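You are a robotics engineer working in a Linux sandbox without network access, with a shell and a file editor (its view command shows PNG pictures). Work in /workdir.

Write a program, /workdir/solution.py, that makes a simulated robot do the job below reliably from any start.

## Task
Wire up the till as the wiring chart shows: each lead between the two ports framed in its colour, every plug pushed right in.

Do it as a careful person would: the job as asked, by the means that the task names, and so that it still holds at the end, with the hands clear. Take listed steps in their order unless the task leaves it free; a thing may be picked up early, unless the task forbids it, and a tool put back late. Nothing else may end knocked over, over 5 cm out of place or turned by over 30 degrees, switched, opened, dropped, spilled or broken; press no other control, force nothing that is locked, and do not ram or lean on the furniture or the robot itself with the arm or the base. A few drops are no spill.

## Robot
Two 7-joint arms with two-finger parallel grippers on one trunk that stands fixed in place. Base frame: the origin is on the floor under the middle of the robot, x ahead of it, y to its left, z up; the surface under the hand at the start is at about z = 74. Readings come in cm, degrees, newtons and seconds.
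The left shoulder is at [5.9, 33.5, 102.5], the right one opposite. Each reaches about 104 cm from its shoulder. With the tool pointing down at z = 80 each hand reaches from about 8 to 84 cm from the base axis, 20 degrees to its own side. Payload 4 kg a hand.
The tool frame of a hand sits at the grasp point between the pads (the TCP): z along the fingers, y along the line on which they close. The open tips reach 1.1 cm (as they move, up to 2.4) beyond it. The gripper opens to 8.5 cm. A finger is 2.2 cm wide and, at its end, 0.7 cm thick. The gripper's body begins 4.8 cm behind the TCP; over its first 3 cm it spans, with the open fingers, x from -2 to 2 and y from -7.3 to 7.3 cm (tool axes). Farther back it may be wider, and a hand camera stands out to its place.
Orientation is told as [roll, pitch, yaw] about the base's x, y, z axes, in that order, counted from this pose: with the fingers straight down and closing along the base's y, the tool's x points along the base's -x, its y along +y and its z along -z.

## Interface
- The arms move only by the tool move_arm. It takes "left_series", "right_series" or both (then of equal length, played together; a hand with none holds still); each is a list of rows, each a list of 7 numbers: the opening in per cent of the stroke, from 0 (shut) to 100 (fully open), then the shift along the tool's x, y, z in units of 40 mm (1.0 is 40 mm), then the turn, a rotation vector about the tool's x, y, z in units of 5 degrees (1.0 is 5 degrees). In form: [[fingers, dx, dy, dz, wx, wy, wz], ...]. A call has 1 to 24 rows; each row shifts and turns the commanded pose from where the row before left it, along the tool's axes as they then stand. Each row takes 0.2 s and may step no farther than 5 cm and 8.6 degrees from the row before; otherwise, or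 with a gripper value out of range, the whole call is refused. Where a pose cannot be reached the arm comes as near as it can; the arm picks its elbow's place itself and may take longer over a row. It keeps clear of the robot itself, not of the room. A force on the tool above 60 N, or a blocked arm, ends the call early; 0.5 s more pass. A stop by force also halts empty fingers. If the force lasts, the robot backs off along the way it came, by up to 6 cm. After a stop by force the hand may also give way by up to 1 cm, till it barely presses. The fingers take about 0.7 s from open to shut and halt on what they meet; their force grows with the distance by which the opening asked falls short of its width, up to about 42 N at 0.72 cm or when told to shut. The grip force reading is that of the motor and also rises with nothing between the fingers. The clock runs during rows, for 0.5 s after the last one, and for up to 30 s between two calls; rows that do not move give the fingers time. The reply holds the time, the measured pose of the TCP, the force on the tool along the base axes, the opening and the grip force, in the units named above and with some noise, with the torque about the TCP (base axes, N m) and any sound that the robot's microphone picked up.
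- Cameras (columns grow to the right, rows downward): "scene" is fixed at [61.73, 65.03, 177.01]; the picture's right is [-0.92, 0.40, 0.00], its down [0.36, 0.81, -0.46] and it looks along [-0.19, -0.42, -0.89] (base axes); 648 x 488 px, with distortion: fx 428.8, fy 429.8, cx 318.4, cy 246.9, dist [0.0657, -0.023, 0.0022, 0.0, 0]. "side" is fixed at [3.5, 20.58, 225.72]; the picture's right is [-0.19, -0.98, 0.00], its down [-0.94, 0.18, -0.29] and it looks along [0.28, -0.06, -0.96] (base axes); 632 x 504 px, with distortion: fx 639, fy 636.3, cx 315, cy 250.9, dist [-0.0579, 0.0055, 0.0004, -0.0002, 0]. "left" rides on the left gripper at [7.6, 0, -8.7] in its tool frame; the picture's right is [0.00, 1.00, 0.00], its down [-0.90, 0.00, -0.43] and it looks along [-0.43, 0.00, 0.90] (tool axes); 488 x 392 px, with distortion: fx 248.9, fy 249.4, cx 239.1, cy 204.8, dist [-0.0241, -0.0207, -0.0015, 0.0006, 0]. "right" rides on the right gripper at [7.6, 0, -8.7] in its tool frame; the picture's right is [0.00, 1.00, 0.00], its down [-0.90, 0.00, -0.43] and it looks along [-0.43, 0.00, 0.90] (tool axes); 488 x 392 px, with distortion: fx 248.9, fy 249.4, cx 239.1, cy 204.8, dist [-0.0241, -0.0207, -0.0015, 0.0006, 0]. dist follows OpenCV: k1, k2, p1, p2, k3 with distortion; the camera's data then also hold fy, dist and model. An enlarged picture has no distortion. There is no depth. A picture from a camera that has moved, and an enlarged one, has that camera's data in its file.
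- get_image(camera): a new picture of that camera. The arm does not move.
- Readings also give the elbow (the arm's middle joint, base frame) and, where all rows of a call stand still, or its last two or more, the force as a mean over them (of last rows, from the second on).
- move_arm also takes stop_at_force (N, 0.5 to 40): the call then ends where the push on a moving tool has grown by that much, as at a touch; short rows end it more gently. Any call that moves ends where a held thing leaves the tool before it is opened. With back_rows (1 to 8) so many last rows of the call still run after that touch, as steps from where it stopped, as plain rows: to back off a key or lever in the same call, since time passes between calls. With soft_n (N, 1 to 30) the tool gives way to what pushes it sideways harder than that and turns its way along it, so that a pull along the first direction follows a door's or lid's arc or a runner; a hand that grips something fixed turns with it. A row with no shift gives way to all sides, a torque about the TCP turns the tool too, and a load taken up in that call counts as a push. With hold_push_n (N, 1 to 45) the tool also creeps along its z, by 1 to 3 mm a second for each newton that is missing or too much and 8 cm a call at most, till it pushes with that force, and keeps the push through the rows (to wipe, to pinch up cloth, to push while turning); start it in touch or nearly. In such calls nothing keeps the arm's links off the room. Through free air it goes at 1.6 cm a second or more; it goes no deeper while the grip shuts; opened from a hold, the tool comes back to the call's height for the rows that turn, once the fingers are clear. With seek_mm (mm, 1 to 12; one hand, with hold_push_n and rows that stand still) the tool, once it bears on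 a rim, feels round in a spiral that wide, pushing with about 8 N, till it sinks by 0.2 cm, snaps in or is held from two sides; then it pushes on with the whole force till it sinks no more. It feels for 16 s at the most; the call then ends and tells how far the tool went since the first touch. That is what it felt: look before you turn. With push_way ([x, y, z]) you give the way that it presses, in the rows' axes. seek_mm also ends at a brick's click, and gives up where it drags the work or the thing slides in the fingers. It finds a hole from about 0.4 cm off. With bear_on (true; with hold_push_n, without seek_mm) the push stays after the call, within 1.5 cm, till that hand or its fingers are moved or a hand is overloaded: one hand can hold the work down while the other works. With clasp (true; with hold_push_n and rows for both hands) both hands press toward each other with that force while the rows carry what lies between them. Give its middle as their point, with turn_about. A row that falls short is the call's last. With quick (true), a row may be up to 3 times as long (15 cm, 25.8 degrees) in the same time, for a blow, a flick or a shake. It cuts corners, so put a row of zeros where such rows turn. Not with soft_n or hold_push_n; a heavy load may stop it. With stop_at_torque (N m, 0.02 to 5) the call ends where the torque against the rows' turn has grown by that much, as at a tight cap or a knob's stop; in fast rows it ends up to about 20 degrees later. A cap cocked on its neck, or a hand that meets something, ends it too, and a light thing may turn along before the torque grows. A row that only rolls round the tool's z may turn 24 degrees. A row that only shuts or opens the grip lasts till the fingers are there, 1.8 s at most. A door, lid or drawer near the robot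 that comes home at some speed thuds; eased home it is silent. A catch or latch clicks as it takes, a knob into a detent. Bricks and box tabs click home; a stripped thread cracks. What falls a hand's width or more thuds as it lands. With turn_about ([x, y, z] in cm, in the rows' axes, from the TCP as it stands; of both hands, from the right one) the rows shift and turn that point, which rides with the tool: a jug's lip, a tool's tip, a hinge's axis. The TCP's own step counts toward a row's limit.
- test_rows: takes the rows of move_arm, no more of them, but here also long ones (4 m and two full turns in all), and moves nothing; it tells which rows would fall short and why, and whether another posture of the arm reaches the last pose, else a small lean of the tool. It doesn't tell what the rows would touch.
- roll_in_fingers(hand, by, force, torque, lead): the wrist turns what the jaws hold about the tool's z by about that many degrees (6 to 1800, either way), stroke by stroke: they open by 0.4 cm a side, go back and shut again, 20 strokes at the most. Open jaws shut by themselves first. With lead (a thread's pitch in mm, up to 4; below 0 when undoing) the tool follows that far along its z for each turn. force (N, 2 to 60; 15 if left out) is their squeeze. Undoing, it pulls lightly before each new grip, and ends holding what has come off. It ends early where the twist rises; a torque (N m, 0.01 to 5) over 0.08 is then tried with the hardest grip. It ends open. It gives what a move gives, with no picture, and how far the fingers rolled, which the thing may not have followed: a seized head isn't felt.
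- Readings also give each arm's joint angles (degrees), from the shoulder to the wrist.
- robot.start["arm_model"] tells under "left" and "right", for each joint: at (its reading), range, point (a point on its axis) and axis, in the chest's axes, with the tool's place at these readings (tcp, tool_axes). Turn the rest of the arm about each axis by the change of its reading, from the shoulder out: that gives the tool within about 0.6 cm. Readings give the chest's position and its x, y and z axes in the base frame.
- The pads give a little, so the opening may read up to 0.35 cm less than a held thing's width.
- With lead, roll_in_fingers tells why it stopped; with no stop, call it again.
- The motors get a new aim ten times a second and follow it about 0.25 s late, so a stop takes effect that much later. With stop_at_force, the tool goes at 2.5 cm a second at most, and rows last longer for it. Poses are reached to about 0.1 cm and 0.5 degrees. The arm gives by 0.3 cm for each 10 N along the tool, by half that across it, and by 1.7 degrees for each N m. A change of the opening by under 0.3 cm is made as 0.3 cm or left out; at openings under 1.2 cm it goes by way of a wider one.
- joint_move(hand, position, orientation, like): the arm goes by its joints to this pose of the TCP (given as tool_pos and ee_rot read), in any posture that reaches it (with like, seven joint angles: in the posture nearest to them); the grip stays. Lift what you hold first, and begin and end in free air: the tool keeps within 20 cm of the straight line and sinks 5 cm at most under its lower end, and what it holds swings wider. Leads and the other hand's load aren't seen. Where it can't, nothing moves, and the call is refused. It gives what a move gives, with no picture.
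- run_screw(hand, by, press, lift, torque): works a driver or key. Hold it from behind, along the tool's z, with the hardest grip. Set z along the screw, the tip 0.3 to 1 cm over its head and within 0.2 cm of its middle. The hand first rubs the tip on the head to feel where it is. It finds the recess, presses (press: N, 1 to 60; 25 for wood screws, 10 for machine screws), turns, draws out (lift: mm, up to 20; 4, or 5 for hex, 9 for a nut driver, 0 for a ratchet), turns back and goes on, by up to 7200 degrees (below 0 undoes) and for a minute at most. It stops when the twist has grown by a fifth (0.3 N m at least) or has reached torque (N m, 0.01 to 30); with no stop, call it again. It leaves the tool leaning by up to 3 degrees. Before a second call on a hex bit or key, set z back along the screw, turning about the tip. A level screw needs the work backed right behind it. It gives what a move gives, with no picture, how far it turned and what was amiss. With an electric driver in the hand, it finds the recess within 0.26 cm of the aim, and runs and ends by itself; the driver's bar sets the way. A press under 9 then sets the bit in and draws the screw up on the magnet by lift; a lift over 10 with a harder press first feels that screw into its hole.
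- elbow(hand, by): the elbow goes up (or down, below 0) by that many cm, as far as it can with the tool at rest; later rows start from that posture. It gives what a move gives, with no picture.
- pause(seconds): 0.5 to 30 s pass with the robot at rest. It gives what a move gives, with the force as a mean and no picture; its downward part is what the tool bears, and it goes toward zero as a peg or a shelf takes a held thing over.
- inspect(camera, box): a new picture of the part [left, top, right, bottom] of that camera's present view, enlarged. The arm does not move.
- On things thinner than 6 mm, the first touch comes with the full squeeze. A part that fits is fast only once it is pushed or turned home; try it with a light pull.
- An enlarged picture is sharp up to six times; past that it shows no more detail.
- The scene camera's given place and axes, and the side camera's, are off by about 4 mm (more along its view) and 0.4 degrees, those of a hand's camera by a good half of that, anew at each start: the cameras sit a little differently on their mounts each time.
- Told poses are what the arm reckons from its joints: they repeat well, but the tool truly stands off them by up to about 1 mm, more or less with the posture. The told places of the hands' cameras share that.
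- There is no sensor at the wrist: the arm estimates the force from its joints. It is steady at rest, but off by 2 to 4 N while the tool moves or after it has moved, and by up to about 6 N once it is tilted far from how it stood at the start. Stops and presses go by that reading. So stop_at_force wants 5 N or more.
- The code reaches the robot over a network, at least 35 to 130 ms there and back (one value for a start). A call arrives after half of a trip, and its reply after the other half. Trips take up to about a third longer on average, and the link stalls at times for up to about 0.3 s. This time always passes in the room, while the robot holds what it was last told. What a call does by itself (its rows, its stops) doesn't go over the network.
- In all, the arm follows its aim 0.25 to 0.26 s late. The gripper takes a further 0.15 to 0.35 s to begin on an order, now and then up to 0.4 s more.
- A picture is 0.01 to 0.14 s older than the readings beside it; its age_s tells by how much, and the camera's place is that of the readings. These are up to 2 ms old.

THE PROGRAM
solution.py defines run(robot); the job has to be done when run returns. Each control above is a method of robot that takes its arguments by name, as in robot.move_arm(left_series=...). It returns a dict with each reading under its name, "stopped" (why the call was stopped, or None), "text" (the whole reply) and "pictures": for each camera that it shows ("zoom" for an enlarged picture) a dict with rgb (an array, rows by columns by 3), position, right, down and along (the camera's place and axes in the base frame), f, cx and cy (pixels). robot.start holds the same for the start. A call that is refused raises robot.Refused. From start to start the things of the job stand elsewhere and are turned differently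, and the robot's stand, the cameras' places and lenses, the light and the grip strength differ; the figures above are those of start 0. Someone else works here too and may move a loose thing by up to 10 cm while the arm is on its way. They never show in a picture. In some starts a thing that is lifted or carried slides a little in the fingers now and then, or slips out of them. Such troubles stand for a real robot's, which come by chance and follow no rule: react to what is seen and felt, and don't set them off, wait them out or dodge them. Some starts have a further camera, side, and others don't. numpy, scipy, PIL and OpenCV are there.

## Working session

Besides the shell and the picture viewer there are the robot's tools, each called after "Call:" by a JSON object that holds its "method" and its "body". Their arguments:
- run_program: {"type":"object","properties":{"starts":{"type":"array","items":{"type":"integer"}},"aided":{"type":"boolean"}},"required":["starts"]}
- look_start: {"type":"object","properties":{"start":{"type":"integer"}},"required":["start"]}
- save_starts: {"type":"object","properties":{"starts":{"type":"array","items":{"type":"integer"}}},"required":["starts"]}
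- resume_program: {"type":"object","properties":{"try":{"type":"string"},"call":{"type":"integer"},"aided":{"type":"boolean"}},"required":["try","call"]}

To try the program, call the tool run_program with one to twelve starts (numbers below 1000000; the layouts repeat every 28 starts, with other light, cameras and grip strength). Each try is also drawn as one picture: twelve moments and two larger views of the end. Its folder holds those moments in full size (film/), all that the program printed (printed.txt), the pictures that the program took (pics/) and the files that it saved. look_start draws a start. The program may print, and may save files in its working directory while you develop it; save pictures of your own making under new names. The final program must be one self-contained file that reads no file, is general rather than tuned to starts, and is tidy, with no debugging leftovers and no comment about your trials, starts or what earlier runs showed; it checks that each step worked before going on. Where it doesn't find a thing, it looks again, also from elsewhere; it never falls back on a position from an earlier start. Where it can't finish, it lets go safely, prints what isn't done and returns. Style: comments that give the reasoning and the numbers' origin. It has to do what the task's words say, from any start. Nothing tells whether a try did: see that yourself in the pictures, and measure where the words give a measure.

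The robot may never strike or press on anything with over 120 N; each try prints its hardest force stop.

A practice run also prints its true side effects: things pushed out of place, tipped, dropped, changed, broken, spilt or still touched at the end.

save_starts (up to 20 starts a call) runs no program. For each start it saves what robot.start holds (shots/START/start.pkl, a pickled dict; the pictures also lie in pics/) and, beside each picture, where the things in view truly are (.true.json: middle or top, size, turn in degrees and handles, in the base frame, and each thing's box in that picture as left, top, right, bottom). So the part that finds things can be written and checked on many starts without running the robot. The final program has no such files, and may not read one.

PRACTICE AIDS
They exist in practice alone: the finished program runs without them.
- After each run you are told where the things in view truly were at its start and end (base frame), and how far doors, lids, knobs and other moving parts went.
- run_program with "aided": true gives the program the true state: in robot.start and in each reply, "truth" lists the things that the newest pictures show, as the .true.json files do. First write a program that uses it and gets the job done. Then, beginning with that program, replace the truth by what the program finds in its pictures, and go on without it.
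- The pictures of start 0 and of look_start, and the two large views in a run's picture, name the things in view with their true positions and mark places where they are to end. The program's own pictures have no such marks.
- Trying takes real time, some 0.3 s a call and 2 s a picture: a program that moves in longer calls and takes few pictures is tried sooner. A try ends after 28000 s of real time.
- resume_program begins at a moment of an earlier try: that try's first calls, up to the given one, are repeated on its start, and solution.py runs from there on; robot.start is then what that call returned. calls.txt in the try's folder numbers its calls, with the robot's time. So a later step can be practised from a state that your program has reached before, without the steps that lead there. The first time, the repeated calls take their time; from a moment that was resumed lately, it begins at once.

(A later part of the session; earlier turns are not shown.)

```bash
cd /workdir && wc -l src/*.py && cat src/a_vision.py
```

```text
  564 src/a_vision.py
  185 src/b_hand.py
  204 src/c_bench.py
  520 src/d_job.py
   54 src/z_dev.py
 1527 total
"""Wire up the till: five leads, ten plugs, each into a port framed in its colour.

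Lengths are in cm, angles in degrees and forces in N; places are in the base frame.
"""
from contextlib import suppress
from dataclasses import dataclass
from itertools import product

import cv2
import numpy as np
from scipy import ndimage
from scipy.spatial.transform import Rotation

# ---------------------------------------------------------------- the things


@dataclass(frozen=True)
class Kind:
    """A lead's plug and the socket that takes it."""
    width: float    # of the plug's body, as it lies
    height: float
    tip: float      # length of the metal part
    socket: tuple   # half width and half height of the grey line round the socket
    round: bool


# Sizes of the parts, measured in enlarged pictures.
KINDS = {
    'white': Kind(1.3, 1.3, 1.0, (0.355, 0.355), True),
    'red': Kind(1.2, 1.2, 1.4, (0.255, 0.255), True),
    'green': Kind(1.8, 1.1, 0.9, (0.69, 0.315), False),
    'blue': Kind(1.7, 1.4, 1.3, (0.68, 0.49), False),
    'yellow': Kind(1.8, 1.1, 0.9, (0.69, 0.315), False),
}
BODY = 3.2          # length of every plug's body
ROUNDING = 0.2      # radius of its edges
SLEEVE = 1.0        # length of the cone between body and cord
FRAME = (1.4, 1.1)  # half width and half height of a port's frame, to the middle of the line
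PORT_HEIGHT = 4.0   # of every socket's middle over the table
UP = np.array([0.0, 0.0, 1.0])


def turned(roll, pitch, yaw):
    return Rotation.from_euler('xyz', [roll, pitch, yaw], degrees=True).as_matrix()


def heading(yaw):
    return np.array([np.cos(np.radians(yaw)), np.sin(np.radians(yaw)), 0.0])


def wrapped(angle):
    return (angle + 180.0) % 360.0 - 180.0


def yaw_of(way):
    return np.degrees(np.arctan2(way[1], way[0]))


def backed(pose, by, up=0.0):
    """The pose drawn back along its own heading, and raised."""
    return pose + np.r_[up * UP - by * heading(pose[5]), 0, 0, 0]


def placed(pose, points):
    """Points of a thing in the base frame; a pose is [x, y, z, roll, pitch, yaw]."""
    return np.asarray(points) @ turned(*pose[3:]).T + pose[:3]


# ---------------------------------------------------------------- pictures


class View:
    """A picture with its camera. `shift` corrects the camera's told place."""

    def __init__(self, picture, shift=0.0):
        self.rgb = np.asarray(picture['rgb'], np.float32)
        self.origin = np.asarray(picture['position'], float) + shift
        self.axes = np.array([picture['right'], picture['down'], picture['along']], float)
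        self.focal = np.array([picture['f'], picture.get('fy', picture['f'])], float)
        self.centre = np.array([picture['cx'], picture['cy']], float)
        self.dist = picture.get('dist')

    def project(self, points):
        """Pixels of points; those behind the camera or far aside get -1000."""
        local = (np.asarray(points) - self.origin) @ self.axes.T
        depth = np.maximum(local[..., 2], 1e-3)
        x, y = local[..., 0] / depth, local[..., 1] / depth
        r2 = x * x + y * y
        if self.dist is not None:
            k1, k2, p1, p2 = self.dist[:4]
            gain = 1 + k1 * r2 + k2 * r2 * r2
            x, y = (x * gain + 2 * p1 * x * y + p2 * (r2 + 2 * x * x),
                    y * gain + 2 * p2 * x * y + p1 * (r2 + 2 * y * y))
        pixels = np.stack([x, y], -1) * self.focal + self.centre
        # The lens model folds back on itself well outside the picture's corners.
        return np.where((r2 < 2.5)[..., None], pixels, -1000.0)

    def scale(self, points):
        """Pixels to the cm at these points."""
        return self.focal[0] / ((np.asarray(points) - self.origin) @ self.axes[2])

    def shows(self, pixels, margin=1):
        rows, columns = self.rgb.shape[:2]
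        u, v = pixels[..., 0], pixels[..., 1]
        return (u >= margin) & (u < columns - 1 - margin) & (v >= margin) & (v < rows - 1 - margin)


def read(image, pixels):
    """The image's values at fractional pixels, 0 outside it."""
    return ndimage.map_coordinates(image, [pixels[..., 1], pixels[..., 0]], order=1)


def fit(view, pose, slack, outline, locate, reaches):
    """Move a thing's pose till its outline lies on what the picture shows.

    outline(pose) gives points of the thing, the way across the line at each (in the picture)
    and how far out from the point the line lies. locate(pixels, ways, scales, reach) tells by
    how many pixels the line is really off, or nan. `slack` tells how far each of the pose's six
    numbers is likely to be off; 0 holds it. Returns the pose and, for each point, whether it
    was found within 0.04 cm of its place.
    """
    prior, slack = np.array(pose, float), np.asarray(slack, float)
    pose, free = prior.copy(), np.flatnonzero(slack)
    for reach in reaches:
        points, ways, radii = outline(pose)
        scales = view.scale(placed(pose, points))
        pixels = view.project(placed(pose, points)) + ways * (radii * scales)[:, None]
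        offsets = locate(pixels, ways, scales, reach)
        found = np.isfinite(offsets) & view.shows(pixels, 2)
        seen = (pixels * ways).sum(1) + np.where(found, offsets, 0.0)

        def misses(trial):
            there = placed(trial, points)
            return (seen - (view.project(there) * ways).sum(1)) / scales - radii * view.scale(there) / scales

        for step in range(8):
            miss = misses(pose)
            slope = np.stack([(miss - misses(pose + 1e-3 * np.eye(6)[i])) / 1e-3 for i in free], 1)
            # Cauchy weights, narrowed step by step, so that stray edges lose their say.
            width = max(0.02, reach * 0.6 ** step)
            weight = found / (1 + (miss / width) ** 2) / 0.04 ** 2
            pull = slack[free] ** -2.0
            pose[free] += np.linalg.solve(slope.T @ (slope * weight[:, None]) + np.diag(pull),
                                          slope.T @ (weight * miss) + pull * (prior - pose)[free])
    return pose, found & (np.abs(misses(pose)) < 0.04)


def across(view, pose, points, tangents):
    """Unit vectors in the picture, square to the lines through these points."""
    run = view.project(placed(pose, points + 0.01 * tangents)) - view.project(placed(pose, points))
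    return run[:, ::-1] * [1, -1] / (np.linalg.norm(run, axis=1, keepdims=True) + 1e-9)


def peaks(response, least):
    """A `locate` for fit(): the middle of the strongest response(pixels, ways, scales) in reach."""
    def locate(pixels, ways, scales, reach):
        ticks = np.arange(-reach - 0.15, reach + 0.151, 0.01)
        steps = ticks * scales[:, None]
        profile = response(pixels[:, None] + steps[..., None] * ways[:, None], ways[:, None], scales[:, None])
        best = np.where(np.abs(ticks) <= reach, profile, -np.inf).argmax(1)[:, None]
        top = np.take_along_axis(profile, best, 1)
        over = profile - top / 2
        dips = np.cumsum(over <= 0, 1)
        hump = np.maximum(over, 0) * (dips == np.take_along_axis(dips, best, 1)) + 1e-12
        return np.where(top[:, 0] > least, (hump * steps).sum(1) / hump.sum(1), np.nan)
    return locate


def falling(image):
    """Response to an edge where the image falls, going outward."""
    smooth = cv2.GaussianBlur(image, (0, 0), 1.0)
    return lambda pixels, ways, scales: read(smooth, pixels - ways) - read(smooth, pixels + ways)


def ridge(image, scale):
    """Response to a light line up to 0.2 cm wide: how far it stands over both its sides."""
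    smooth = cv2.GaussianBlur(image, (0, 0), max(0.5, 0.045 * scale))

    def response(pixels, ways, scales):
        aside = ways * np.maximum(0.17 * scales, 2.0)[..., None]
        left, middle, right = (read(smooth, pixels + k * aside) for k in (-1, 0, 1))
        return middle - np.maximum(left, right)
    return response


# ---------------------------------------------------------------- colours


def table_colour(view, table):
    """The table's colour in this picture: most of what lies short of the devices is table."""
    x, y = np.meshgrid(np.arange(-4.0, 14.0, 0.5), np.arange(-20.0, 20.0, 0.5))
    pixels = view.project(np.stack([x + view.origin[0], y + view.origin[1], 0 * x + table], -1))
    u, v = pixels[view.shows(pixels)].astype(int).T
    colours = view.rgb[v, u]
    return np.median(colours[colours[:, 1] > 0.6 * np.percentile(colours[:, 1], 80)], axis=0)


def tints(rgb, white):
    """Red and blue over green, as logarithms, against a reference colour.

    Taking them against the table's colour cancels the camera's colour cast and exposure.
    The 8 keeps the grain of dark pixels from passing for colour.
    """
    logs = np.log((rgb + 8.0) / (white + 8.0))
    return logs[..., 0] - logs[..., 1], logs[..., 2] - logs[..., 1]


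def lead_colours(view, white):
    """For each lead, an image that is about 1 where a pixel has its colour and 0 elsewhere.

    Tints of the leads against the table (red, blue): white -0.08, 0.17; red 0.84, 0.13;
    green -0.91, -0.27; blue -0.48, 0.71; yellow 0.08, -1.0.
    """
    rgb = cv2.GaussianBlur(view.rgb, (0, 0), 0.8)
    # The lamp's sheen tints the table a third as much as the white lead, so each pixel is set
    # against the bare table around it; `white` stands in where there is none.
    bare = ((np.hypot(*tints(rgb, white)) < 0.11) & ((rgb / white).max(-1) > 0.55)).astype(np.float32)[..., None]
    white = (cv2.blur(rgb * bare, (61, 61)) + 0.02 * white) / (cv2.blur(bare, (61, 61))[..., None] + 0.02)
    red, blue = tints(rgb, white)
    light = (rgb / white).max(-1)
    scores = {
        'white': np.minimum((blue - 0.3 * red) / 0.19, (light - 0.45) / 0.4),
        'red': red / 0.84,
        'green': (-red - 1.2 * np.maximum(blue, 0)) / 0.9,
        'blue': np.minimum(-red / 0.4, blue / 0.75),
        'yellow': -blue - 0.5 * np.maximum(-red, 0),
    }
    coloured = np.max([scores[c] for c in scores if c != 'white'], axis=0)
    scores['white'] = np.minimum(scores['white'], 2.0 - 4.0 * ndimage.maximum_filter(coloured, 3))
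    return {colour: np.clip(score, 0, 1).astype(np.float32) for colour, score in scores.items()}


class Sight:
    """A hand's picture, sorted into the leads' colours."""

    def __init__(self, view, white):
        self.view, self.masks = view, lead_colours(view, white)

    def sees(self, points):
        """Whether points are in the picture and above the finger tips, which begin 4 degrees under its axis."""
        local = (points - self.view.origin) @ self.view.axes.T
        return self.view.shows(self.view.project(points), 3) & (local[..., 1] < 0.07 * local[..., 2])

    def amount(self, colours, points):
        """How strongly any of these colours shows at each point."""
        pixels = self.view.project(points)
        return np.max([read(self.masks[colour], pixels) for colour in colours], axis=0)


class Overview:
    """Several sights, read as one."""

    def __init__(self, sights):
        self.sights = sights

    def sees(self, points):
        return np.any([sight.sees(points) for sight in self.sights], axis=0)

    def amount(self, colours, points):
        return np.max([sight.amount(colours, points) * sight.sees(points) for sight in self.sights], axis=0)


def other_than(colour):
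    """The other leads' colours. A blue lead's blurred rim looks white, so there white is left out."""
    return [other for other in KINDS if other != colour and (colour, other) != ('blue', 'white')]


# ---------------------------------------------------------------- ports
# A port's pose: its middle on the device's face, with x pointing into the device.


def rectangle(half_width, half_height, count):
    """Points and tangents on the four sides, `count` to a side, corners left out."""
    t = np.linspace(-0.75, 0.75, count)
    zero, one = 0 * t, 0 * t + 1
    points = [np.stack([zero, t * half_width, s * one * half_height], 1) for s in (1, -1)]
    points += [np.stack([zero, s * one * half_width, t * half_height], 1) for s in (1, -1)]
    return np.concatenate(points), np.repeat([[0.0, 1.0, 0.0], [0.0, 0.0, 1.0]], 2 * count, axis=0)


def socket_line(kind):
    if not kind.round:
        return rectangle(*kind.socket, 8)
    angle = np.linspace(0, 2 * np.pi, 32, endpoint=False)
    cos, sin = np.cos(angle), np.sin(angle)
    return kind.socket[0] * np.stack([0 * cos, cos, sin], 1), np.stack([0 * cos, -sin, cos], 1)


def line_match(view, response, pose, lines, shifts):
    """How well each point of the lines lies on a light line, for each shift of the pose."""
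    points, tangents = lines
    there = placed(pose, points)
    ways = across(view, pose, points, tangents)
    return np.maximum(response(view.project(there + shifts[:, None]), ways, view.scale(there)), 0)


def frame_colour(view, pose, white):
    """The colour of a frame, from what its line adds to the face around it."""
    def mean(grow):
        pixels = view.project(placed(pose, rectangle(FRAME[0] + grow, FRAME[1] + grow, 8)[0]))
        return np.median([read(view.rgb[..., c], pixels) for c in range(3)], axis=1)
    added = np.maximum(mean(0.0) - 0.7 * mean(-0.35), 0) / white
    typical = {'white': (1, 1.1, 1.3), 'red': (1, 0.15, 0.1), 'green': (0.2, 1, 0.45),
               'blue': (0.05, 0.3, 1), 'yellow': (1, 0.85, 0)}
    return max(typical, key=lambda c: added @ typical[c] / np.linalg.norm(typical[c]))


def find_frames(view, table, white, x_range, y_range):
    """Rough poses and scores of the port frames in a region, the clearest first.

    All ports are at one height, so a frame is tried at each place on that level, at several
    turns. Its score is that of its weakest side, which lettering and keys can't fake.
    """
    value = view.rgb.max(-1) / white.max()
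    x, y = np.meshgrid(np.arange(*x_range, 0.15), np.arange(*y_range, 0.1), indexing='ij')
    places = np.stack([x, y, 0 * x + table + PORT_HEIGHT], -1)
    pixels = view.project(places)
    # A frame stands on a dark face, and the lightest pixel near its middle is on its line.
    dark = read(cv2.blur(value, (9, 9)), pixels) < 0.55
    best, turn = np.zeros(x.shape), np.zeros(x.shape)
    for strip in np.array_split(np.arange(x.shape[1]), max(1, x.shape[1] // 60)):
        where = np.zeros(x.shape, bool)
        where[:, strip] = (dark & view.shows(pixels, 5))[:, strip]
        if not where.any():
            continue
        middle = places[where].mean(0)
        response = ridge(value, view.scale(middle))
        for yaw in range(-24, 25, 8):
            match = line_match(view, response, np.r_[middle, 0, 0, yaw], rectangle(*FRAME, 4), places[where] - middle)
            score = np.sqrt(match).reshape(-1, 4, 4).mean(2).min(1)
            turn[where] = np.where(score > best[where], yaw, turn[where])
            best[where] = np.maximum(score, best[where])
    # Frames are 3 cm wide, so two of them are never nearer than that.
    tops = (best == ndimage.maximum_filter(best, (41, 55))) & (best > 0.08)
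    order = np.argsort(-best[tops])
    return [(np.r_[place, 0, 0, yaw], score) for place, yaw, score
            in zip(places[tops][order], turn[tops][order], best[tops][order])]


def fit_port(view, pose, kind, slack, part=1.0, search=(0.6, 0.5)):
    """A port's exact pose from an enlarged picture, and the share of its lines that was seen.

    `part` below 1 uses the socket and only the middle of the frame's top and bottom, which is
    what shows between the fingers. Without a kind, the frame alone is used.
    """
    points, tangents = rectangle(*FRAME, 12)
    if part < 1:
        points, tangents = points[:24] * [1, part, 1], tangents[:24]
    if kind:
        points, tangents = (np.concatenate(pair) for pair in zip((points, tangents), socket_line(kind)))
    value = view.rgb.max(-1)
    value = value / (np.median(read(value, view.project(placed(pose, points)))) + 30)
    response = ridge(value, view.scale(pose[:3]))
    depth, side = np.meshgrid(np.arange(-search[0], search[0], 0.06), np.arange(-search[1], search[1], 0.04))
    shifts = np.stack([depth.ravel(), side.ravel(), 0 * side.ravel()], 1) @ turned(*pose[3:]).T
    match = np.sqrt(line_match(view, response, pose, (points, tangents), shifts)).mean(1)
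    start = pose + np.r_[shifts[match.argmax()], 0, 0, 0]

    pose, seen = fit(view, start, slack, lambda p: (points, across(view, p, points, tangents), np.zeros(len(points))),
                     peaks(response, 0.04), (0.25, 0.12, 0.08))
    return pose, seen.mean()


# ---------------------------------------------------------------- fingers

CHECK_OPENING = 50  # per cent, at which the fingers serve as a target for the camera
PAD = 1.1           # half a finger's width
PAD_THICKNESS = 0.7
TIP_FLAT = 0.88     # half the width of its end, between the rounded corners
TIP_AT_CHECK = 2.33 # of the finger tips beyond the TCP at that opening


def camera_error(view, tool, gap):
    """How far a hand's camera sits from its told place, in the tool's axes, or None.

    The fingers are where the joints say, so whatever shift puts their outline on the picture is
    the camera's. Their inner faces and tips stand dark against the table.
    """
    t = np.linspace(0, 1, 10)[:, None]
    points, tangents = [], []
    for side in (1, -1):
        y = side * gap / 2
        for start, end in (([TIP_FLAT, y + side * 0.55, TIP_AT_CHECK], [TIP_FLAT, y + side * 0.15, TIP_AT_CHECK]),
                           ([0.5, y, TIP_AT_CHECK], [-0.4, y, TIP_AT_CHECK]),
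                           ([-PAD, y, TIP_AT_CHECK - 0.8], [-PAD, y, TIP_AT_CHECK - 2.2])):
            points.append(start + t * np.subtract(end, start))
            tangents.append(0 * t + side * np.subtract(start, end))
    points, tangents = np.concatenate(points), np.concatenate(tangents)
    ways = across(view, tool, points, tangents)
    darkness = -np.log(view.rgb[..., 0] + 40)
    edge = falling(darkness)
    # The mount is off by a few mm, which is many pixels here: try a grid first.
    grid = np.mgrid[-0.7:0.71:0.05, -0.7:0.71:0.05, -0.6:0.61:0.15].reshape(3, -1).T @ view.axes
    pixels = view.project(placed(tool, points) + grid[:, None])
    contrast = read(darkness, pixels - 4 * ways) - read(darkness, pixels + 4 * ways)
    start = tool + np.r_[grid[np.clip(contrast, 0, 0.25).mean(1).argmax()], 0, 0, 0]
    pose, seen = fit(view, start, (1, 1, 1, 0, 0, 0), lambda p: (points, ways, np.zeros(len(points))),
                     peaks(edge, 0.04), (0.15, 0.08))
    if seen.reshape(6, -1).mean(1).min() < 0.3 or seen.mean() < 0.6:
        return None
    return (tool - pose)[:3] @ turned(*tool[3:])


# ---------------------------------------------------------------- plugs
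# A plug's pose: the middle of its body's front, with x along the tip.


def flat(along, aside):
    """A grid of points in a plug's middle plane."""
    return np.array([[x, y, 0.0] for x in along for y in aside])


def find_plugs(sight, colour, table, places):
    """Rough poses and scores of the plugs lying at any of these places, the clearest first.

    A plug is a block of its colour with none of it on either side, and a cord at one end only.
    """
    view, kind, mask = sight.view, KINDS[colour], sight.masks[colour]
    places = np.c_[places, np.full(len(places), table + kind.height / 2)]
    thick = cv2.GaussianBlur(mask, (0, 0), 0.25 * view.focal[0] / (view.origin[2] - table))
    places = places[(read(thick, view.project(places)) > 0.5) & sight.sees(places)]
    if not len(places):
        return []
    length = np.linspace(-1.3, 1.3, 6)
    parts = (flat(length, (-0.33 * kind.width, 0, 0.33 * kind.width)),
             flat(length, (-kind.width / 2 - 0.55, kind.width / 2 + 0.55)),
             flat((-2.1, -2.5, -2.9, -3.3), (0,)),
             flat((2.3, 2.8, 3.3), (0,)))
    yaws = np.arange(-180, 180, 6.0)
    scores = []
    for yaw in yaws:
        body, flanks, cord, ahead = (read(mask, view.project(places[:, None] + part @ turned(0, 0, yaw).T)).mean(1)
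                                     for part in parts)
        scores.append((body - 0.6 * flanks + 0.25 * (cord - ahead)) * (body > 0.55))
    best, turn = np.max(scores, 0), yaws[np.argmax(scores, 0)]
    found = []
    while best.max() > 0.6:
        i = best.argmax()
        axes = turned(0, 0, turn[i])
        # Metal tips and the rims of blue things are tinted like the white lead, but darker.
        body, flanks = (read(view.rgb[..., 0], view.project(places[i] + part @ axes.T)) for part in parts[:2])
        if colour != 'white' or np.percentile(body, 70) > 0.85 * np.median(flanks):
            # Where other things lie about the plug, only following the cord tells its front from its rear.
            ways = [backed(np.r_[places[i], 0, 0, wrapped(turn[i] + flip)], -BODY / 2) for flip in (0, 180)]
            cords = [sight.amount([colour], trace_cord(sight, colour, way, table, 5.0)).sum() for way in ways]
            found.append((ways[int(cords[1] > cords[0] + 1.0)], best[i]))
        apart = np.abs((places - places[i]) @ axes)
        best[(apart[:, 0] < 4.0) & (apart[:, 1] < kind.width * 0.9)] = 0
    return found


def plug_corners(kind):
    """Centres of the eight balls whose hull is the plug's body."""
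    y, z = kind.width / 2 - ROUNDING, kind.height / 2 - ROUNDING
    return np.array([[x, sy * y, sz * z] for x in (-ROUNDING, ROUNDING - BODY) for sy in (1, -1) for sz in (1, -1)])


def plug_outline(view, pose, kind):
    """Points along the silhouette of a plug's body and sleeve, as fit() wants them."""
    corners = plug_corners(kind)
    pixels = view.project(placed(pose, corners))
    ring = cv2.convexHull(pixels.astype(np.float32), returnPoints=False).ravel()
    points, tangents = [], []
    for a, b in zip(corners[ring], corners[np.roll(ring, -1)]):
        count = max(2, int(np.linalg.norm(b - a) / 0.12))
        points.append(a + np.linspace(0, 1, count)[:, None] * (b - a))
        tangents.append(np.tile(b - a, (count, 1)))
    points, tangents = np.concatenate(points), np.concatenate(tangents)
    # The sleeve covers the middle of the rear edge.
    keep = (points[:, 0] > 0.3 - BODY) | (np.abs(points[:, 1]) > 0.45)
    points, tangents = points[keep], tangents[keep]
    ways = across(view, pose, points, tangents)
    ways *= np.sign(((view.project(placed(pose, points)) - pixels.mean(0)) * ways).sum(1))[:, None]
    # The sleeve narrows from 0.8 to 0.55 cm, and its end is a step down to the cord.
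    back = np.linspace(0.6, 0.9, 4)
    axis = np.tile(flat(-BODY - back * SLEEVE, (0,)), (2, 1))
    sides = across(view, pose, axis, np.repeat([[1.0, 0, 0], [-1.0, 0, 0]], len(back), axis=0))
    return (np.concatenate([points, axis]), np.concatenate([ways, sides]),
            np.concatenate([np.full(len(points), ROUNDING), np.tile(0.4 - 0.125 * back, 2)]))


def fit_plug(sight, colour, pose, slack, reaches=(0.4, 0.2, 0.1)):
    """A plug's exact pose from its silhouette, and the share of the silhouette that fits."""
    pose, seen = fit(sight.view, pose, slack, lambda p: plug_outline(sight.view, p, KINDS[colour]),
                     peaks(falling(sight.masks[colour]), 0.08), reaches)
    return pose, seen.mean()


# ---------------------------------------------------------------- cords

CORD = 0.4          # its thickness
CORD_LENGTH = 48.0  # from sleeve to sleeve
CORD_STEP = 0.5     # between the points of a traced cord


def trace_cord(sight, colour, plug, table, most=CORD_LENGTH):
    """Points along the cord from a plug's sleeve on, as far as it shows.

    Many guesses creep along at once. Each gains on the lead's colour, holds its own under
    another cord and loses on bare table and in bends.
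    """
    bends = np.radians([-16, -9, -4, 0, 4, 9, 16])
    starts = placed(plug, flat([-BODY - SLEEVE], (-0.3, 0, 0.3)))
    paths, angles, scores = starts[:, None], np.full(3, np.radians(plug[5] + 180)), np.zeros(3)
    best, best_score = paths[1], 0.0
    for length in np.arange(CORD_STEP, most, CORD_STEP):
        angle = (angles[:, None] + bends).ravel()
        parent = np.repeat(np.arange(len(paths)), len(bends))
        points = paths[parent, -1] + CORD_STEP * np.stack([np.cos(angle), np.sin(angle), 0 * angle], 1)
        # From a seated plug the cord sinks to the table within 12 cm.
        points[:, 2] = table + CORD / 2 + (plug[2] - table - CORD / 2) * np.cos(np.pi / 2 * min(length / 12, 1)) ** 2
        shown = np.maximum(sight.amount([colour], points) - 0.2, 0.15 * sight.amount(other_than(colour), points) - 0.2)
        score = scores[parent] + np.where(sight.sees(points), shown, -0.2) - np.tile(2 * bends ** 2, len(paths))
        order = np.argsort(-score)
        cells = np.round(np.c_[points[order, :2] / 0.15, angle[order] / 0.1])
        keep = order[np.sort(np.unique(cells, axis=0, return_index=True)[1])][:120]
        paths, angles, scores = np.concatenate([paths[parent[keep]], points[keep, None]], 1), angle[keep], score[keep]
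        if scores[0] > best_score:
            best, best_score = paths[0], scores[0]
        elif scores[0] < best_score - 2.5:
            break
    return best


def find_cord(sight, colour, pose):
    """The straight piece of cord nearest to a pose on it, or None."""
    piece = flat(np.linspace(-1.5, 1.5, 13), (-0.17, 0, 0.17))
    aside = np.arange(-2.5, 2.5, 0.04)
    shifts = flat([0], aside) @ turned(*pose[3:]).T
    yaws = pose[5] + np.arange(-30, 31, 3)
    scores = np.array([sight.amount([colour], placed(np.r_[pose[:5], yaw], piece) + shifts[:, None]).mean(1)
                       for yaw in yaws])
    scores = ndimage.gaussian_filter(scores, (1, 2)) - 0.05 * np.abs(aside)
    i, j = np.unravel_index(scores.argmax(), scores.shape)
    return np.r_[pose[:3] + shifts[j], 0, 0, yaws[i]] if scores[i, j] > 0.35 else None


def crowding(sight, colour, pose, back, width, close=False):
    """The share of the fingers' room that other things take up, `back` behind a pose on a lead.

    That room is a strip on each side, as high as a cord may hang, and what lies between them.
    Only a `close` picture, taken along the lead, can tell the lead's own cord from the piece held.
    """
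    along = -back + np.arange(-1.3, 1.31, 0.1)
    aside = width / 2 + np.arange(0.1, 1.31, 0.1)
    strips = flat(along, np.r_[aside, -aside])
    room = [strips + height * UP for height in (-0.2, 1.0, 2.2)]
    room.append(flat(along, np.arange(-0.5, 0.51, 0.1) * width) + 0.4 * UP)
    share = np.mean(sight.amount(other_than(colour), placed(pose, np.concatenate(room))) > 0.5)
    if close:
        outer = strips[np.abs(strips[:, 1]) > width / 2 + 0.45]
        share += 0.5 * np.mean(sight.amount([colour], placed(pose, outer)) > 0.5)
    return share


def covered(sight, colour, pose):
    """The share of a plug's top and sleeve that another lead hides."""
    kind = KINDS[colour]
    top = flat(np.arange(0.3 - BODY, -0.3, 0.1), np.linspace(-0.35, 0.35, 9) * kind.width) + kind.height / 2 * UP
    points = placed(pose, np.r_[top, flat(np.arange(-BODY - SLEEVE, -BODY, 0.1), (-0.15, 0, 0.15))])
    # Sheen can pass for white, so a white cord counts only where the plug's own colour is gone.
    coloured = sight.amount([other for other in other_than(colour) if other != 'white'], points) > 0.5
    white = (sight.amount(['white'], points) > 0.4) & (sight.amount([colour], points) < 0.25)
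    return np.mean(coloured | white)
```

```bash
cd /workdir && cat src/b_hand.py src/c_bench.py
```

```text
# ---------------------------------------------------------------- the hands

FINGERS_DOWN = np.diag([-1.0, 1.0, -1.0])
STROKE = 8.55  # cm at an opening of 100 per cent
# Elbow up, wrist clear of its limits: the posture in which the whole table top is in reach.
HOME_JOINTS = [-10, 20, -10, 80, 5, 85, 150]


class Trouble(Exception):
    """A step didn't work; the caller looks again and tries anew."""


@dataclass
class Tool:
    """A pose of the TCP."""
    place: np.ndarray
    axes: np.ndarray

    @classmethod
    def at(cls, place, pitch, yaw):
        """Fingers down, leaning forward by -pitch, the hand's front facing along yaw."""
        return cls(np.array(place, float), turned(0, pitch, yaw) @ FINGERS_DOWN)

    def shifted(self, by):
        return Tool(self.place + by, self.axes)

    def pose(self):
        return np.r_[self.place, Rotation.from_matrix(self.axes).as_euler('xyz', degrees=True)]

    def turn_to(self, other):
        """Rotation vector in degrees, in this tool's axes."""
        return Rotation.from_matrix(self.axes.T @ other.axes).as_rotvec(degrees=True)

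    def row_to(self, other, opening):
        shift = (other.place - self.place) @ self.axes
        return [float(v) for v in (opening, *(shift / 4.0), *(self.turn_to(other) / 5.0))]


def hand_outline(gap):
    """Points on the hand's outer edges in the tool's axes, measured in one hand's picture of the other."""
    y = gap / 2
    profile = np.array([[1.1, y + 0.7, 2.4], [1.1, y + 1.3, 1.8], [1.3, y + 1.3, -1.4], [1.4, y + 2.9, -2.0],
                        [1.9, 6.7, -6.8], [3.6, 3.7, -10.0], [3.6, 3.7, -20.0]])
    edge = np.concatenate([np.linspace(a, b, 5) for a, b in zip(profile, profile[1:])])
    fittings = np.array([[-5.2, 1.8, -8.2], [-5.2, 1.8, -11.7], [8.8, 1.5, -8.2], [9.8, 1.5, -10.2]])
    half = np.r_[edge, edge * [-1, 1, 1], fittings]
    return np.r_[half, half * [1, -1, 1]]


class Hand:
    """One arm with its gripper and camera."""

    def __init__(self, robot, name):
        self.robot, self.name = robot, name
        self.side = 1 if name == 'left' else -1
        self.opening = 100.0
        self.take(robot.start)
        # Rows add to the commanded pose, which under load isn't the measured one, so it is kept here.
        self.aim = self.tool
        self.lens = robot.start['pictures'][name]
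        first = View(self.lens)
        self.mount = (first.origin - self.tool.place) @ self.tool.axes
        self.mount_axes = first.axes @ self.tool.axes
        self.mount_error = np.zeros(3)
        # The statement's figure, till the ports have given the height as this camera sees it.
        self.table = 74.0
        self.white = table_colour(first, self.table)

    def take(self, reply):
        self.tool = Tool(np.array(reply[self.name + '_tool_pos'], float),
                         turned(*reply[self.name + '_ee_rot']) @ FINGERS_DOWN)
        self.force = np.array(reply[self.name + '_force'], float)
        self.gap = reply[self.name + '_finger_gap']
        self.joints = np.array(reply[self.name + '_joint angles'], float)
        self.heard = ' '.join(line for line in reply['text'].splitlines() if line.startswith('heard'))
        self.stopped = reply['stopped']

    def send(self, rows, **options):
        self.take(self.robot.move_arm(**{self.name + '_series': rows}, **options))

    def move(self, *targets, step=4.0, rest=0, loaded=False, **options):
        """Go through the targets in straight lines, `step` cm to a row, and `rest` rows more.

        Raises Trouble where the arm is stopped or, unless it is `loaded`, falls short.
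        """
        rows, here = [], self.aim
        for target in targets:
            start, turn = here, here.turn_to(target)
            count = int(np.ceil(max(np.linalg.norm(target.place - start.place) / step,
                                    np.linalg.norm(turn) / min(8.0, 3.0 * step), 1e-3)))
            for share in np.arange(1, count + 1) / count:
                there = Tool(start.place + share * (target.place - start.place),
                             start.axes @ Rotation.from_rotvec(share * turn, degrees=True).as_matrix())
                rows.append(here.row_to(there, self.opening))
                here = there
        rows += [here.row_to(here, self.opening)] * rest
        for first in range(0, len(rows), 24):
            self.send(rows[first:first + 24], **options)
            if self.stopped:
                self.aim = self.tool
                raise Trouble(f'the {self.name} arm stopped: {self.stopped}')
        self.aim = here
        if not loaded and (np.linalg.norm(self.tool.place - here.place) > 1.0
                           or np.linalg.norm(self.tool.turn_to(here)) > 3.0):
            self.aim = self.tool
            raise Trouble(f'the {self.name} arm fell short')

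    def feel(self, *targets):
        """Move, but stop where anything resists with over 8 N.

        The reading jumps by some newtons when the arm moves, so a stop counts only if the force
        is still there at rest.
        """
        before = self.force
        for target in targets:
            for attempt in range(4):
                try:
                    self.move(target, step=2.0, stop_at_force=8.0)
                    break
                except Trouble:
                    note('   feel stop', self.force - before, self.stopped)
                    if 'left the tool' in str(self.stopped) or attempt == 3 or np.linalg.norm(self.force - before) > 6.0:
                        raise

    def settle(self, target, within):
        """Make up for the joints' friction, which leaves the tool up to 0.1 cm off its aim."""
        for _ in range(4):
            miss, turn = target.place - self.tool.place, self.tool.turn_to(target)
            if np.linalg.norm(miss) < within and np.linalg.norm(turn) < 0.5:
                break
            axes = self.aim.axes @ Rotation.from_rotvec(0.7 * turn, degrees=True).as_matrix()
            self.move(Tool(self.aim.place + 0.7 * miss, axes), rest=1)

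    def open_to(self, gap):
        self.opening = float(np.clip(100 * gap / STROKE, 0, 100))
        self.send([self.aim.row_to(self.aim, self.opening)])

    def reaches(self, *targets):
        """Whether straight moves through the targets, from where the tool is, stay in reach."""
        poses = (self.aim,) + targets
        rows = [a.row_to(b, self.opening) for a, b in zip(poses, poses[1:])]
        try:
            return 'fall short' not in self.robot.test_rows(**{self.name + '_series': rows})['text']
        except self.robot.Refused:
            return False

    def swing(self, target, like):
        """Go by the joints, into the posture nearest to `like`; False if the robot won't."""
        angles = Rotation.from_matrix(target.axes @ FINGERS_DOWN).as_euler('xyz', degrees=True)
        try:
            self.take(self.robot.joint_move(hand=self.name, position=target.place.tolist(),
                                            orientation=angles.tolist(), like=list(like)))
        except self.robot.Refused:
            return False
        self.aim = self.tool
        return not self.stopped

    def view(self, picture):
        """A View of this hand's picture, which also tells where the tool stood."""
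        told = View(picture)
        axes = Rotation.from_matrix(told.axes.T @ self.mount_axes).as_matrix()
        view = View(picture, axes @ self.mount_error)
        view.tool = Tool(told.origin - axes @ self.mount, axes)
        return view

    def look(self):
        return self.view(self.robot.get_image(camera=self.name)['pictures'][self.name])

    def pixel_of(self, point):
        right, down, along = self.mount_axes @ self.tool.axes.T
        origin = self.tool.place + self.tool.axes @ (self.mount + self.mount_error)
        return View(dict(self.lens, position=origin, right=right, down=down, along=along)).project(point)

    def zoom(self, point, times):
        """An enlarged picture round a point, or as nearly so as the camera's view allows."""
        size = np.array(self.lens['rgb'].shape[1::-1])
        half = size / (2 * times)
        middle = np.clip(self.pixel_of(point), half, size - half)
        box = [int(v) for v in (*(middle - half), *(middle + half))]
        return self.view(self.robot.inspect(camera=self.name, box=box)['pictures']['zoom'])

    def sight(self, point, times):
        return Sight(self.zoom(point, times), self.white)


# ---------------------------------------------------------------- the bench

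# Leaning forward, the hand's body and camera keep clear of the devices while the fingers
# still cover most of a plug's side.
PITCH = -12.0
TIP_REACH = 2.46  # of the finger tips beyond the TCP when nearly shut, felt on the table
GRIP_AT = 2.3     # from a plug's front to the middle of the pads
GRIPS = (GRIP_AT, 2.0, 2.6, 1.7)  # and the other places on its body that will do
SPARE = 0.8       # by which the fingers open wider than what they take
TABLE_DEPTH = 34  # before the devices' faces; the edge is some 3 cm farther
CROWDED = 0.015   # a cord right across the fingers' room takes up 0.15 of it


@dataclass(eq=False)
class Port:
    colour: str
    pose: np.ndarray
    seated: bool = False
    lost: bool = False         # it wasn't where it was last seen
    shift_first: bool = False  # its plug couldn't be taken as it lay
    tries: int = 0


@dataclass(eq=False)
class Plug:
    colour: str
    pose: np.ndarray
    score: float
    cord: np.ndarray = None
    hidden: bool = False  # only its cord was seen


def grip_pose(plug, kind, pitch=PITCH, back=GRIP_AT):
    """The tool's pose for holding a level plug, the tips' lowest corner 0.12 cm short of its underside."""
    lean = np.radians(pitch)
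    rise = TIP_REACH * np.cos(lean) + PAD * abs(np.sin(lean)) + 0.12 - kind.height / 2
    return Tool.at(backed(plug, back - rise * np.tan(lean), rise)[:3], pitch, plug[5])


def carried(pose, before, after):
    """Where a thing gets to that rides with the tool."""
    turn = after.axes @ before.axes.T
    angles = Rotation.from_matrix(turn @ turned(*pose[3:])).as_euler('xyz', degrees=True)
    return np.r_[after.place + turn @ (pose[:3] - before.place), angles]


@dataclass
class Hold:
    """A lead in the fingers: its plug's pose, and the tool's at the same moment.

    Held by the cord, the plug is reckoned to lie straight ahead, `slack` cm of cord away.
    """
    colour: str
    plug: np.ndarray
    tool: Tool
    slack: float = 0.0

    def plug_at(self, tool):
        return carried(self.plug, self.tool, tool)

    def tool_for(self, plug):
        turn = turned(*plug[3:]) @ turned(*self.plug[3:]).T
        return Tool(plug[:3] + turn @ (self.tool.place - self.plug[:3]), turn @ self.tool.axes)


class Bench:
    """What is known of the devices and leads, and the choices that follow from it."""

    def __init__(self, face):
        self.face, self.middle = face, 0.0  # x of the row of ports, and y of its middle
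        self.ports = []
        self.plugs = []       # the loose ones
        self.overview = None  # the pictures in which they were found

    def mate(self, port):
        return next((other for other in self.ports if other.colour == port.colour and other is not port), port)

    def face_at(self, y):
        """The x of the nearest device's face."""
        places = np.array([port.pose[:2] for port in self.ports])
        return places[np.abs(np.asarray(y)[..., None] - places[:, 1]).argmin(-1), 0]

    def port_moved(self, port, pose):
        """Note a port's new pose. The till's ports are 5.5 cm apart and move together; others are over 9 apart."""
        device = [port]
        for member in device:
            device += [other for other in self.ports
                       if other not in device and np.linalg.norm(other.pose[:2] - member.pose[:2]) < 6.2]
        old = port.pose
        for member in device:
            member.pose = np.r_[placed(pose, (member.pose[:3] - old[:3]) @ turned(*old[3:])), pose[3:]]
            member.lost = False

    def has_room(self, tool, gap):
        """Whether the hand can come down to this pose past the devices and the seated plugs.

        Each port stands for a block as wide and high as the printer, which is the largest device;
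        the two screens rise to 25 cm, set back from the faces.
        """
        points = tool.place + hand_outline(gap) @ tool.axes.T
        for port in self.ports:
            ahead, aside, up = ((points - port.pose[:3]) @ turned(*port.pose[3:])).T
            top = np.where(ahead > 2.0, 25.0, 12.0) - PORT_HEIGHT
            if np.any((ahead > -0.6) & (np.abs(aside) < 6.5) & (up < top)):
                return False
            if port.seated and np.any((ahead > -BODY - SLEEVE - 2.0) & (np.abs(aside) < 1.4) & (up < 1.3)):
                return False
        return True

    def other_end(self, plug, port):
        """The pose of the lead's other plug, as far as it is known."""
        loose = [other.pose for other in self.plugs if other.colour == plug.colour and other is not plug]
        return loose[0] if loose else self.mate(port).pose

    def hooked(self, plug, port):
        """How far along its cord a plug is caught up with a lead that is wired well to one side, or 0.

        Leads wired side by side have slack enough to cross anyhow. With 8 cm or more between
        their ports they would pull each other tight, and turn the devices.
        """
        own = (port.pose[1], self.mate(port).pose[1])
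        far = [other.colour for other in self.ports if other.seated and other.colour in other_than(port.colour)
               and min(abs(y - end.pose[1]) for y in own for end in (other, self.mate(other))) > 8.0
               and (other.pose[1] > own[0]) == (self.mate(other).pose[1] > own[0]) == (other.pose[1] > own[1])]
        # The white mask also takes in metal and blue rims, and the white lead's only neighbours share its ports' span.
        far = [colour for colour in far if colour != 'white']
        if not far:
            return 0.0
        crossings = np.flatnonzero(self.overview.amount(far, plug.cord[:int(20 / CORD_STEP)]) > 0.4)
        return (crossings[-1] + 1) * CORD_STEP if len(crossings) else 0.0

    def grips(self, plug):
        """The leans and places on the body at which the hand has room to take a plug."""
        kind = KINDS[plug.colour]
        return [(pitch, back) for pitch in (PITCH, -4.0, -20.0) for back in GRIPS
                if self.has_room(grip_pose(plug.pose, kind, pitch, back), kind.width + SPARE)]

    def awkward(self, plug, port):
        """Whether a plug has to be moved by its cord before it can be taken to its port."""
        return bool(plug.hidden or port.shift_first or not self.grips(plug) or self.hooked(plug, port))

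    def pairs(self):
        """Each loose plug with its port: right to right and left to left, so that no lead gets a loop."""
        for colour in KINDS:
            plugs = sorted((plug for plug in self.plugs if plug.colour == colour), key=lambda plug: plug.pose[1])
            ports = [port for port in self.ports if port.colour == colour and not port.seated]
            if len(plugs) == 1:
                ports.sort(key=lambda port: abs(port.pose[1] - plugs[0].pose[1]))
            yield from zip(plugs, ports)

    def cost(self, plug, port):
        """How much trouble it is likely to make to seat this plug next."""
        kind, end, mate = KINDS[plug.colour], self.other_end(plug, port), self.mate(port)
        crowd = min(crowding(self.overview, plug.colour, plug.pose, back, kind.width) for back in GRIPS)
        blocked = self.awkward(plug, port) or crowd + covered(self.overview, plug.colour, plug.pose) > CROWDED
        # Carried past the lead's other plug, it would lay a loop.
        loop = (port.pose[1] - end[1]) * np.sign(port.pose[1] - mate.pose[1]) < 4.0
        # The cord will run out from both plugs in a bow, and bury the plugs that lie under that.
        span = np.linalg.norm(port.pose[:2] - end[:2])
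        bulge = np.sqrt(max(CORD_LENGTH ** 2 - span ** 2, 0)) * 0.58
        knots = np.array([backed(pose, by)[:2] for pose, by in ((port.pose, 4), (port.pose, 4 + bulge), (end, 4 + bulge), (end, 4))])
        t = np.linspace(0, 1, 40)[:, None]
        bow = np.r_[[port.pose[:2]], np.c_[(1 - t) ** 3, 3 * t * (1 - t) ** 2, 3 * t * t * (1 - t), t ** 3][:30] @ knots]
        buried = sum(np.clip(2.5 - 0.5 * np.linalg.norm(bow - backed(other.pose, 2)[:2], axis=1).min(), 0, 1)
                     for other in self.plugs if other.colour != plug.colour)
        # A lead that goes far sweeps others along unless they are seated by then.
        way = abs(plug.pose[1] + end[1] - port.pose[1] - mate.pose[1]) / 2
        return 10 * blocked + 6 * loop + 2 * buried + 0.1 * way - 0.5 * mate.seated + 2 * port.tries

    def pinch_places(self, plug, port):
        """Lengths along a plug's cord with their poses, at which to take it, the best first."""
        beyond, places = self.hooked(plug, port), []
        for i in range(4, min(len(plug.cord) - 3, int(26 / CORD_STEP))):
            length, run = i * CORD_STEP, plug.cord[i - 3] - plug.cord[i + 3]
            pose = np.r_[plug.cord[i], 0, 0, yaw_of(run)]
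            if pose[0] > self.face - TABLE_DEPTH:
                bend = 6 * CORD_STEP - np.linalg.norm(run[:2])
                crowd = max(crowding(self.overview, plug.colour, pose, back, CORD) for back in (-0.5, 0.5))
                places.append((0.1 * length + 40 * crowd + 5 * bend + 4 * (length < beyond + 2), length, pose))
        return [place[1:] for place in sorted(places, key=lambda place: place[0])]

    def spots(self, plug, port, slack):
        """Poses in which to lay a plug down so that it is easy to take, the best first."""
        end, mate = self.other_end(plug, port), self.mate(port)
        side = np.sign(port.pose[1] - mate.pose[1])
        around = flat(np.arange(-BODY - 3.5, 2.6, 0.25), np.arange(-3.0, 3.01, 0.25))
        rivals = [other.pose[:2] for other in self.plugs if other is not plug]
        spots = []
        for off in np.arange(8, 25, 2):
            for y in port.pose[1] + np.arange(-24, 25, 2):
                for yaw in (0, -20, 20, -40, 40):
                    spot = np.array([self.face_at(y) - off, y, plug.pose[2], 0, 0, yaw])
                    grip = backed(spot, slack + BODY)[:2]
                    if grip[0] < max(self.face - TABLE_DEPTH, 28) or np.linalg.norm(grip - end[:2]) > 38 - slack:
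                        continue
                    points = placed(spot, around)
                    taken = (self.overview.amount(other_than(plug.colour), points) > 0.4) | ~self.overview.sees(points)
                    near = sum(np.linalg.norm(spot[:2] - rival) < 7 for rival in rivals)
                    spots.append((20 * taken.mean() + 2 * taken.any() + 2 * near + 3 * ((y - end[1]) * side < 8)
                                  + 0.04 * np.linalg.norm(spot[:2] - plug.pose[:2]) + 0.05 * abs(y - port.pose[1])
                                  + 0.05 * abs(off - 14) + 0.01 * abs(yaw) + 0.002 * abs(wrapped(yaw - plug.pose[5])), spot))
        return [spot for _, spot in sorted(spots, key=lambda spot: spot[0])]
```

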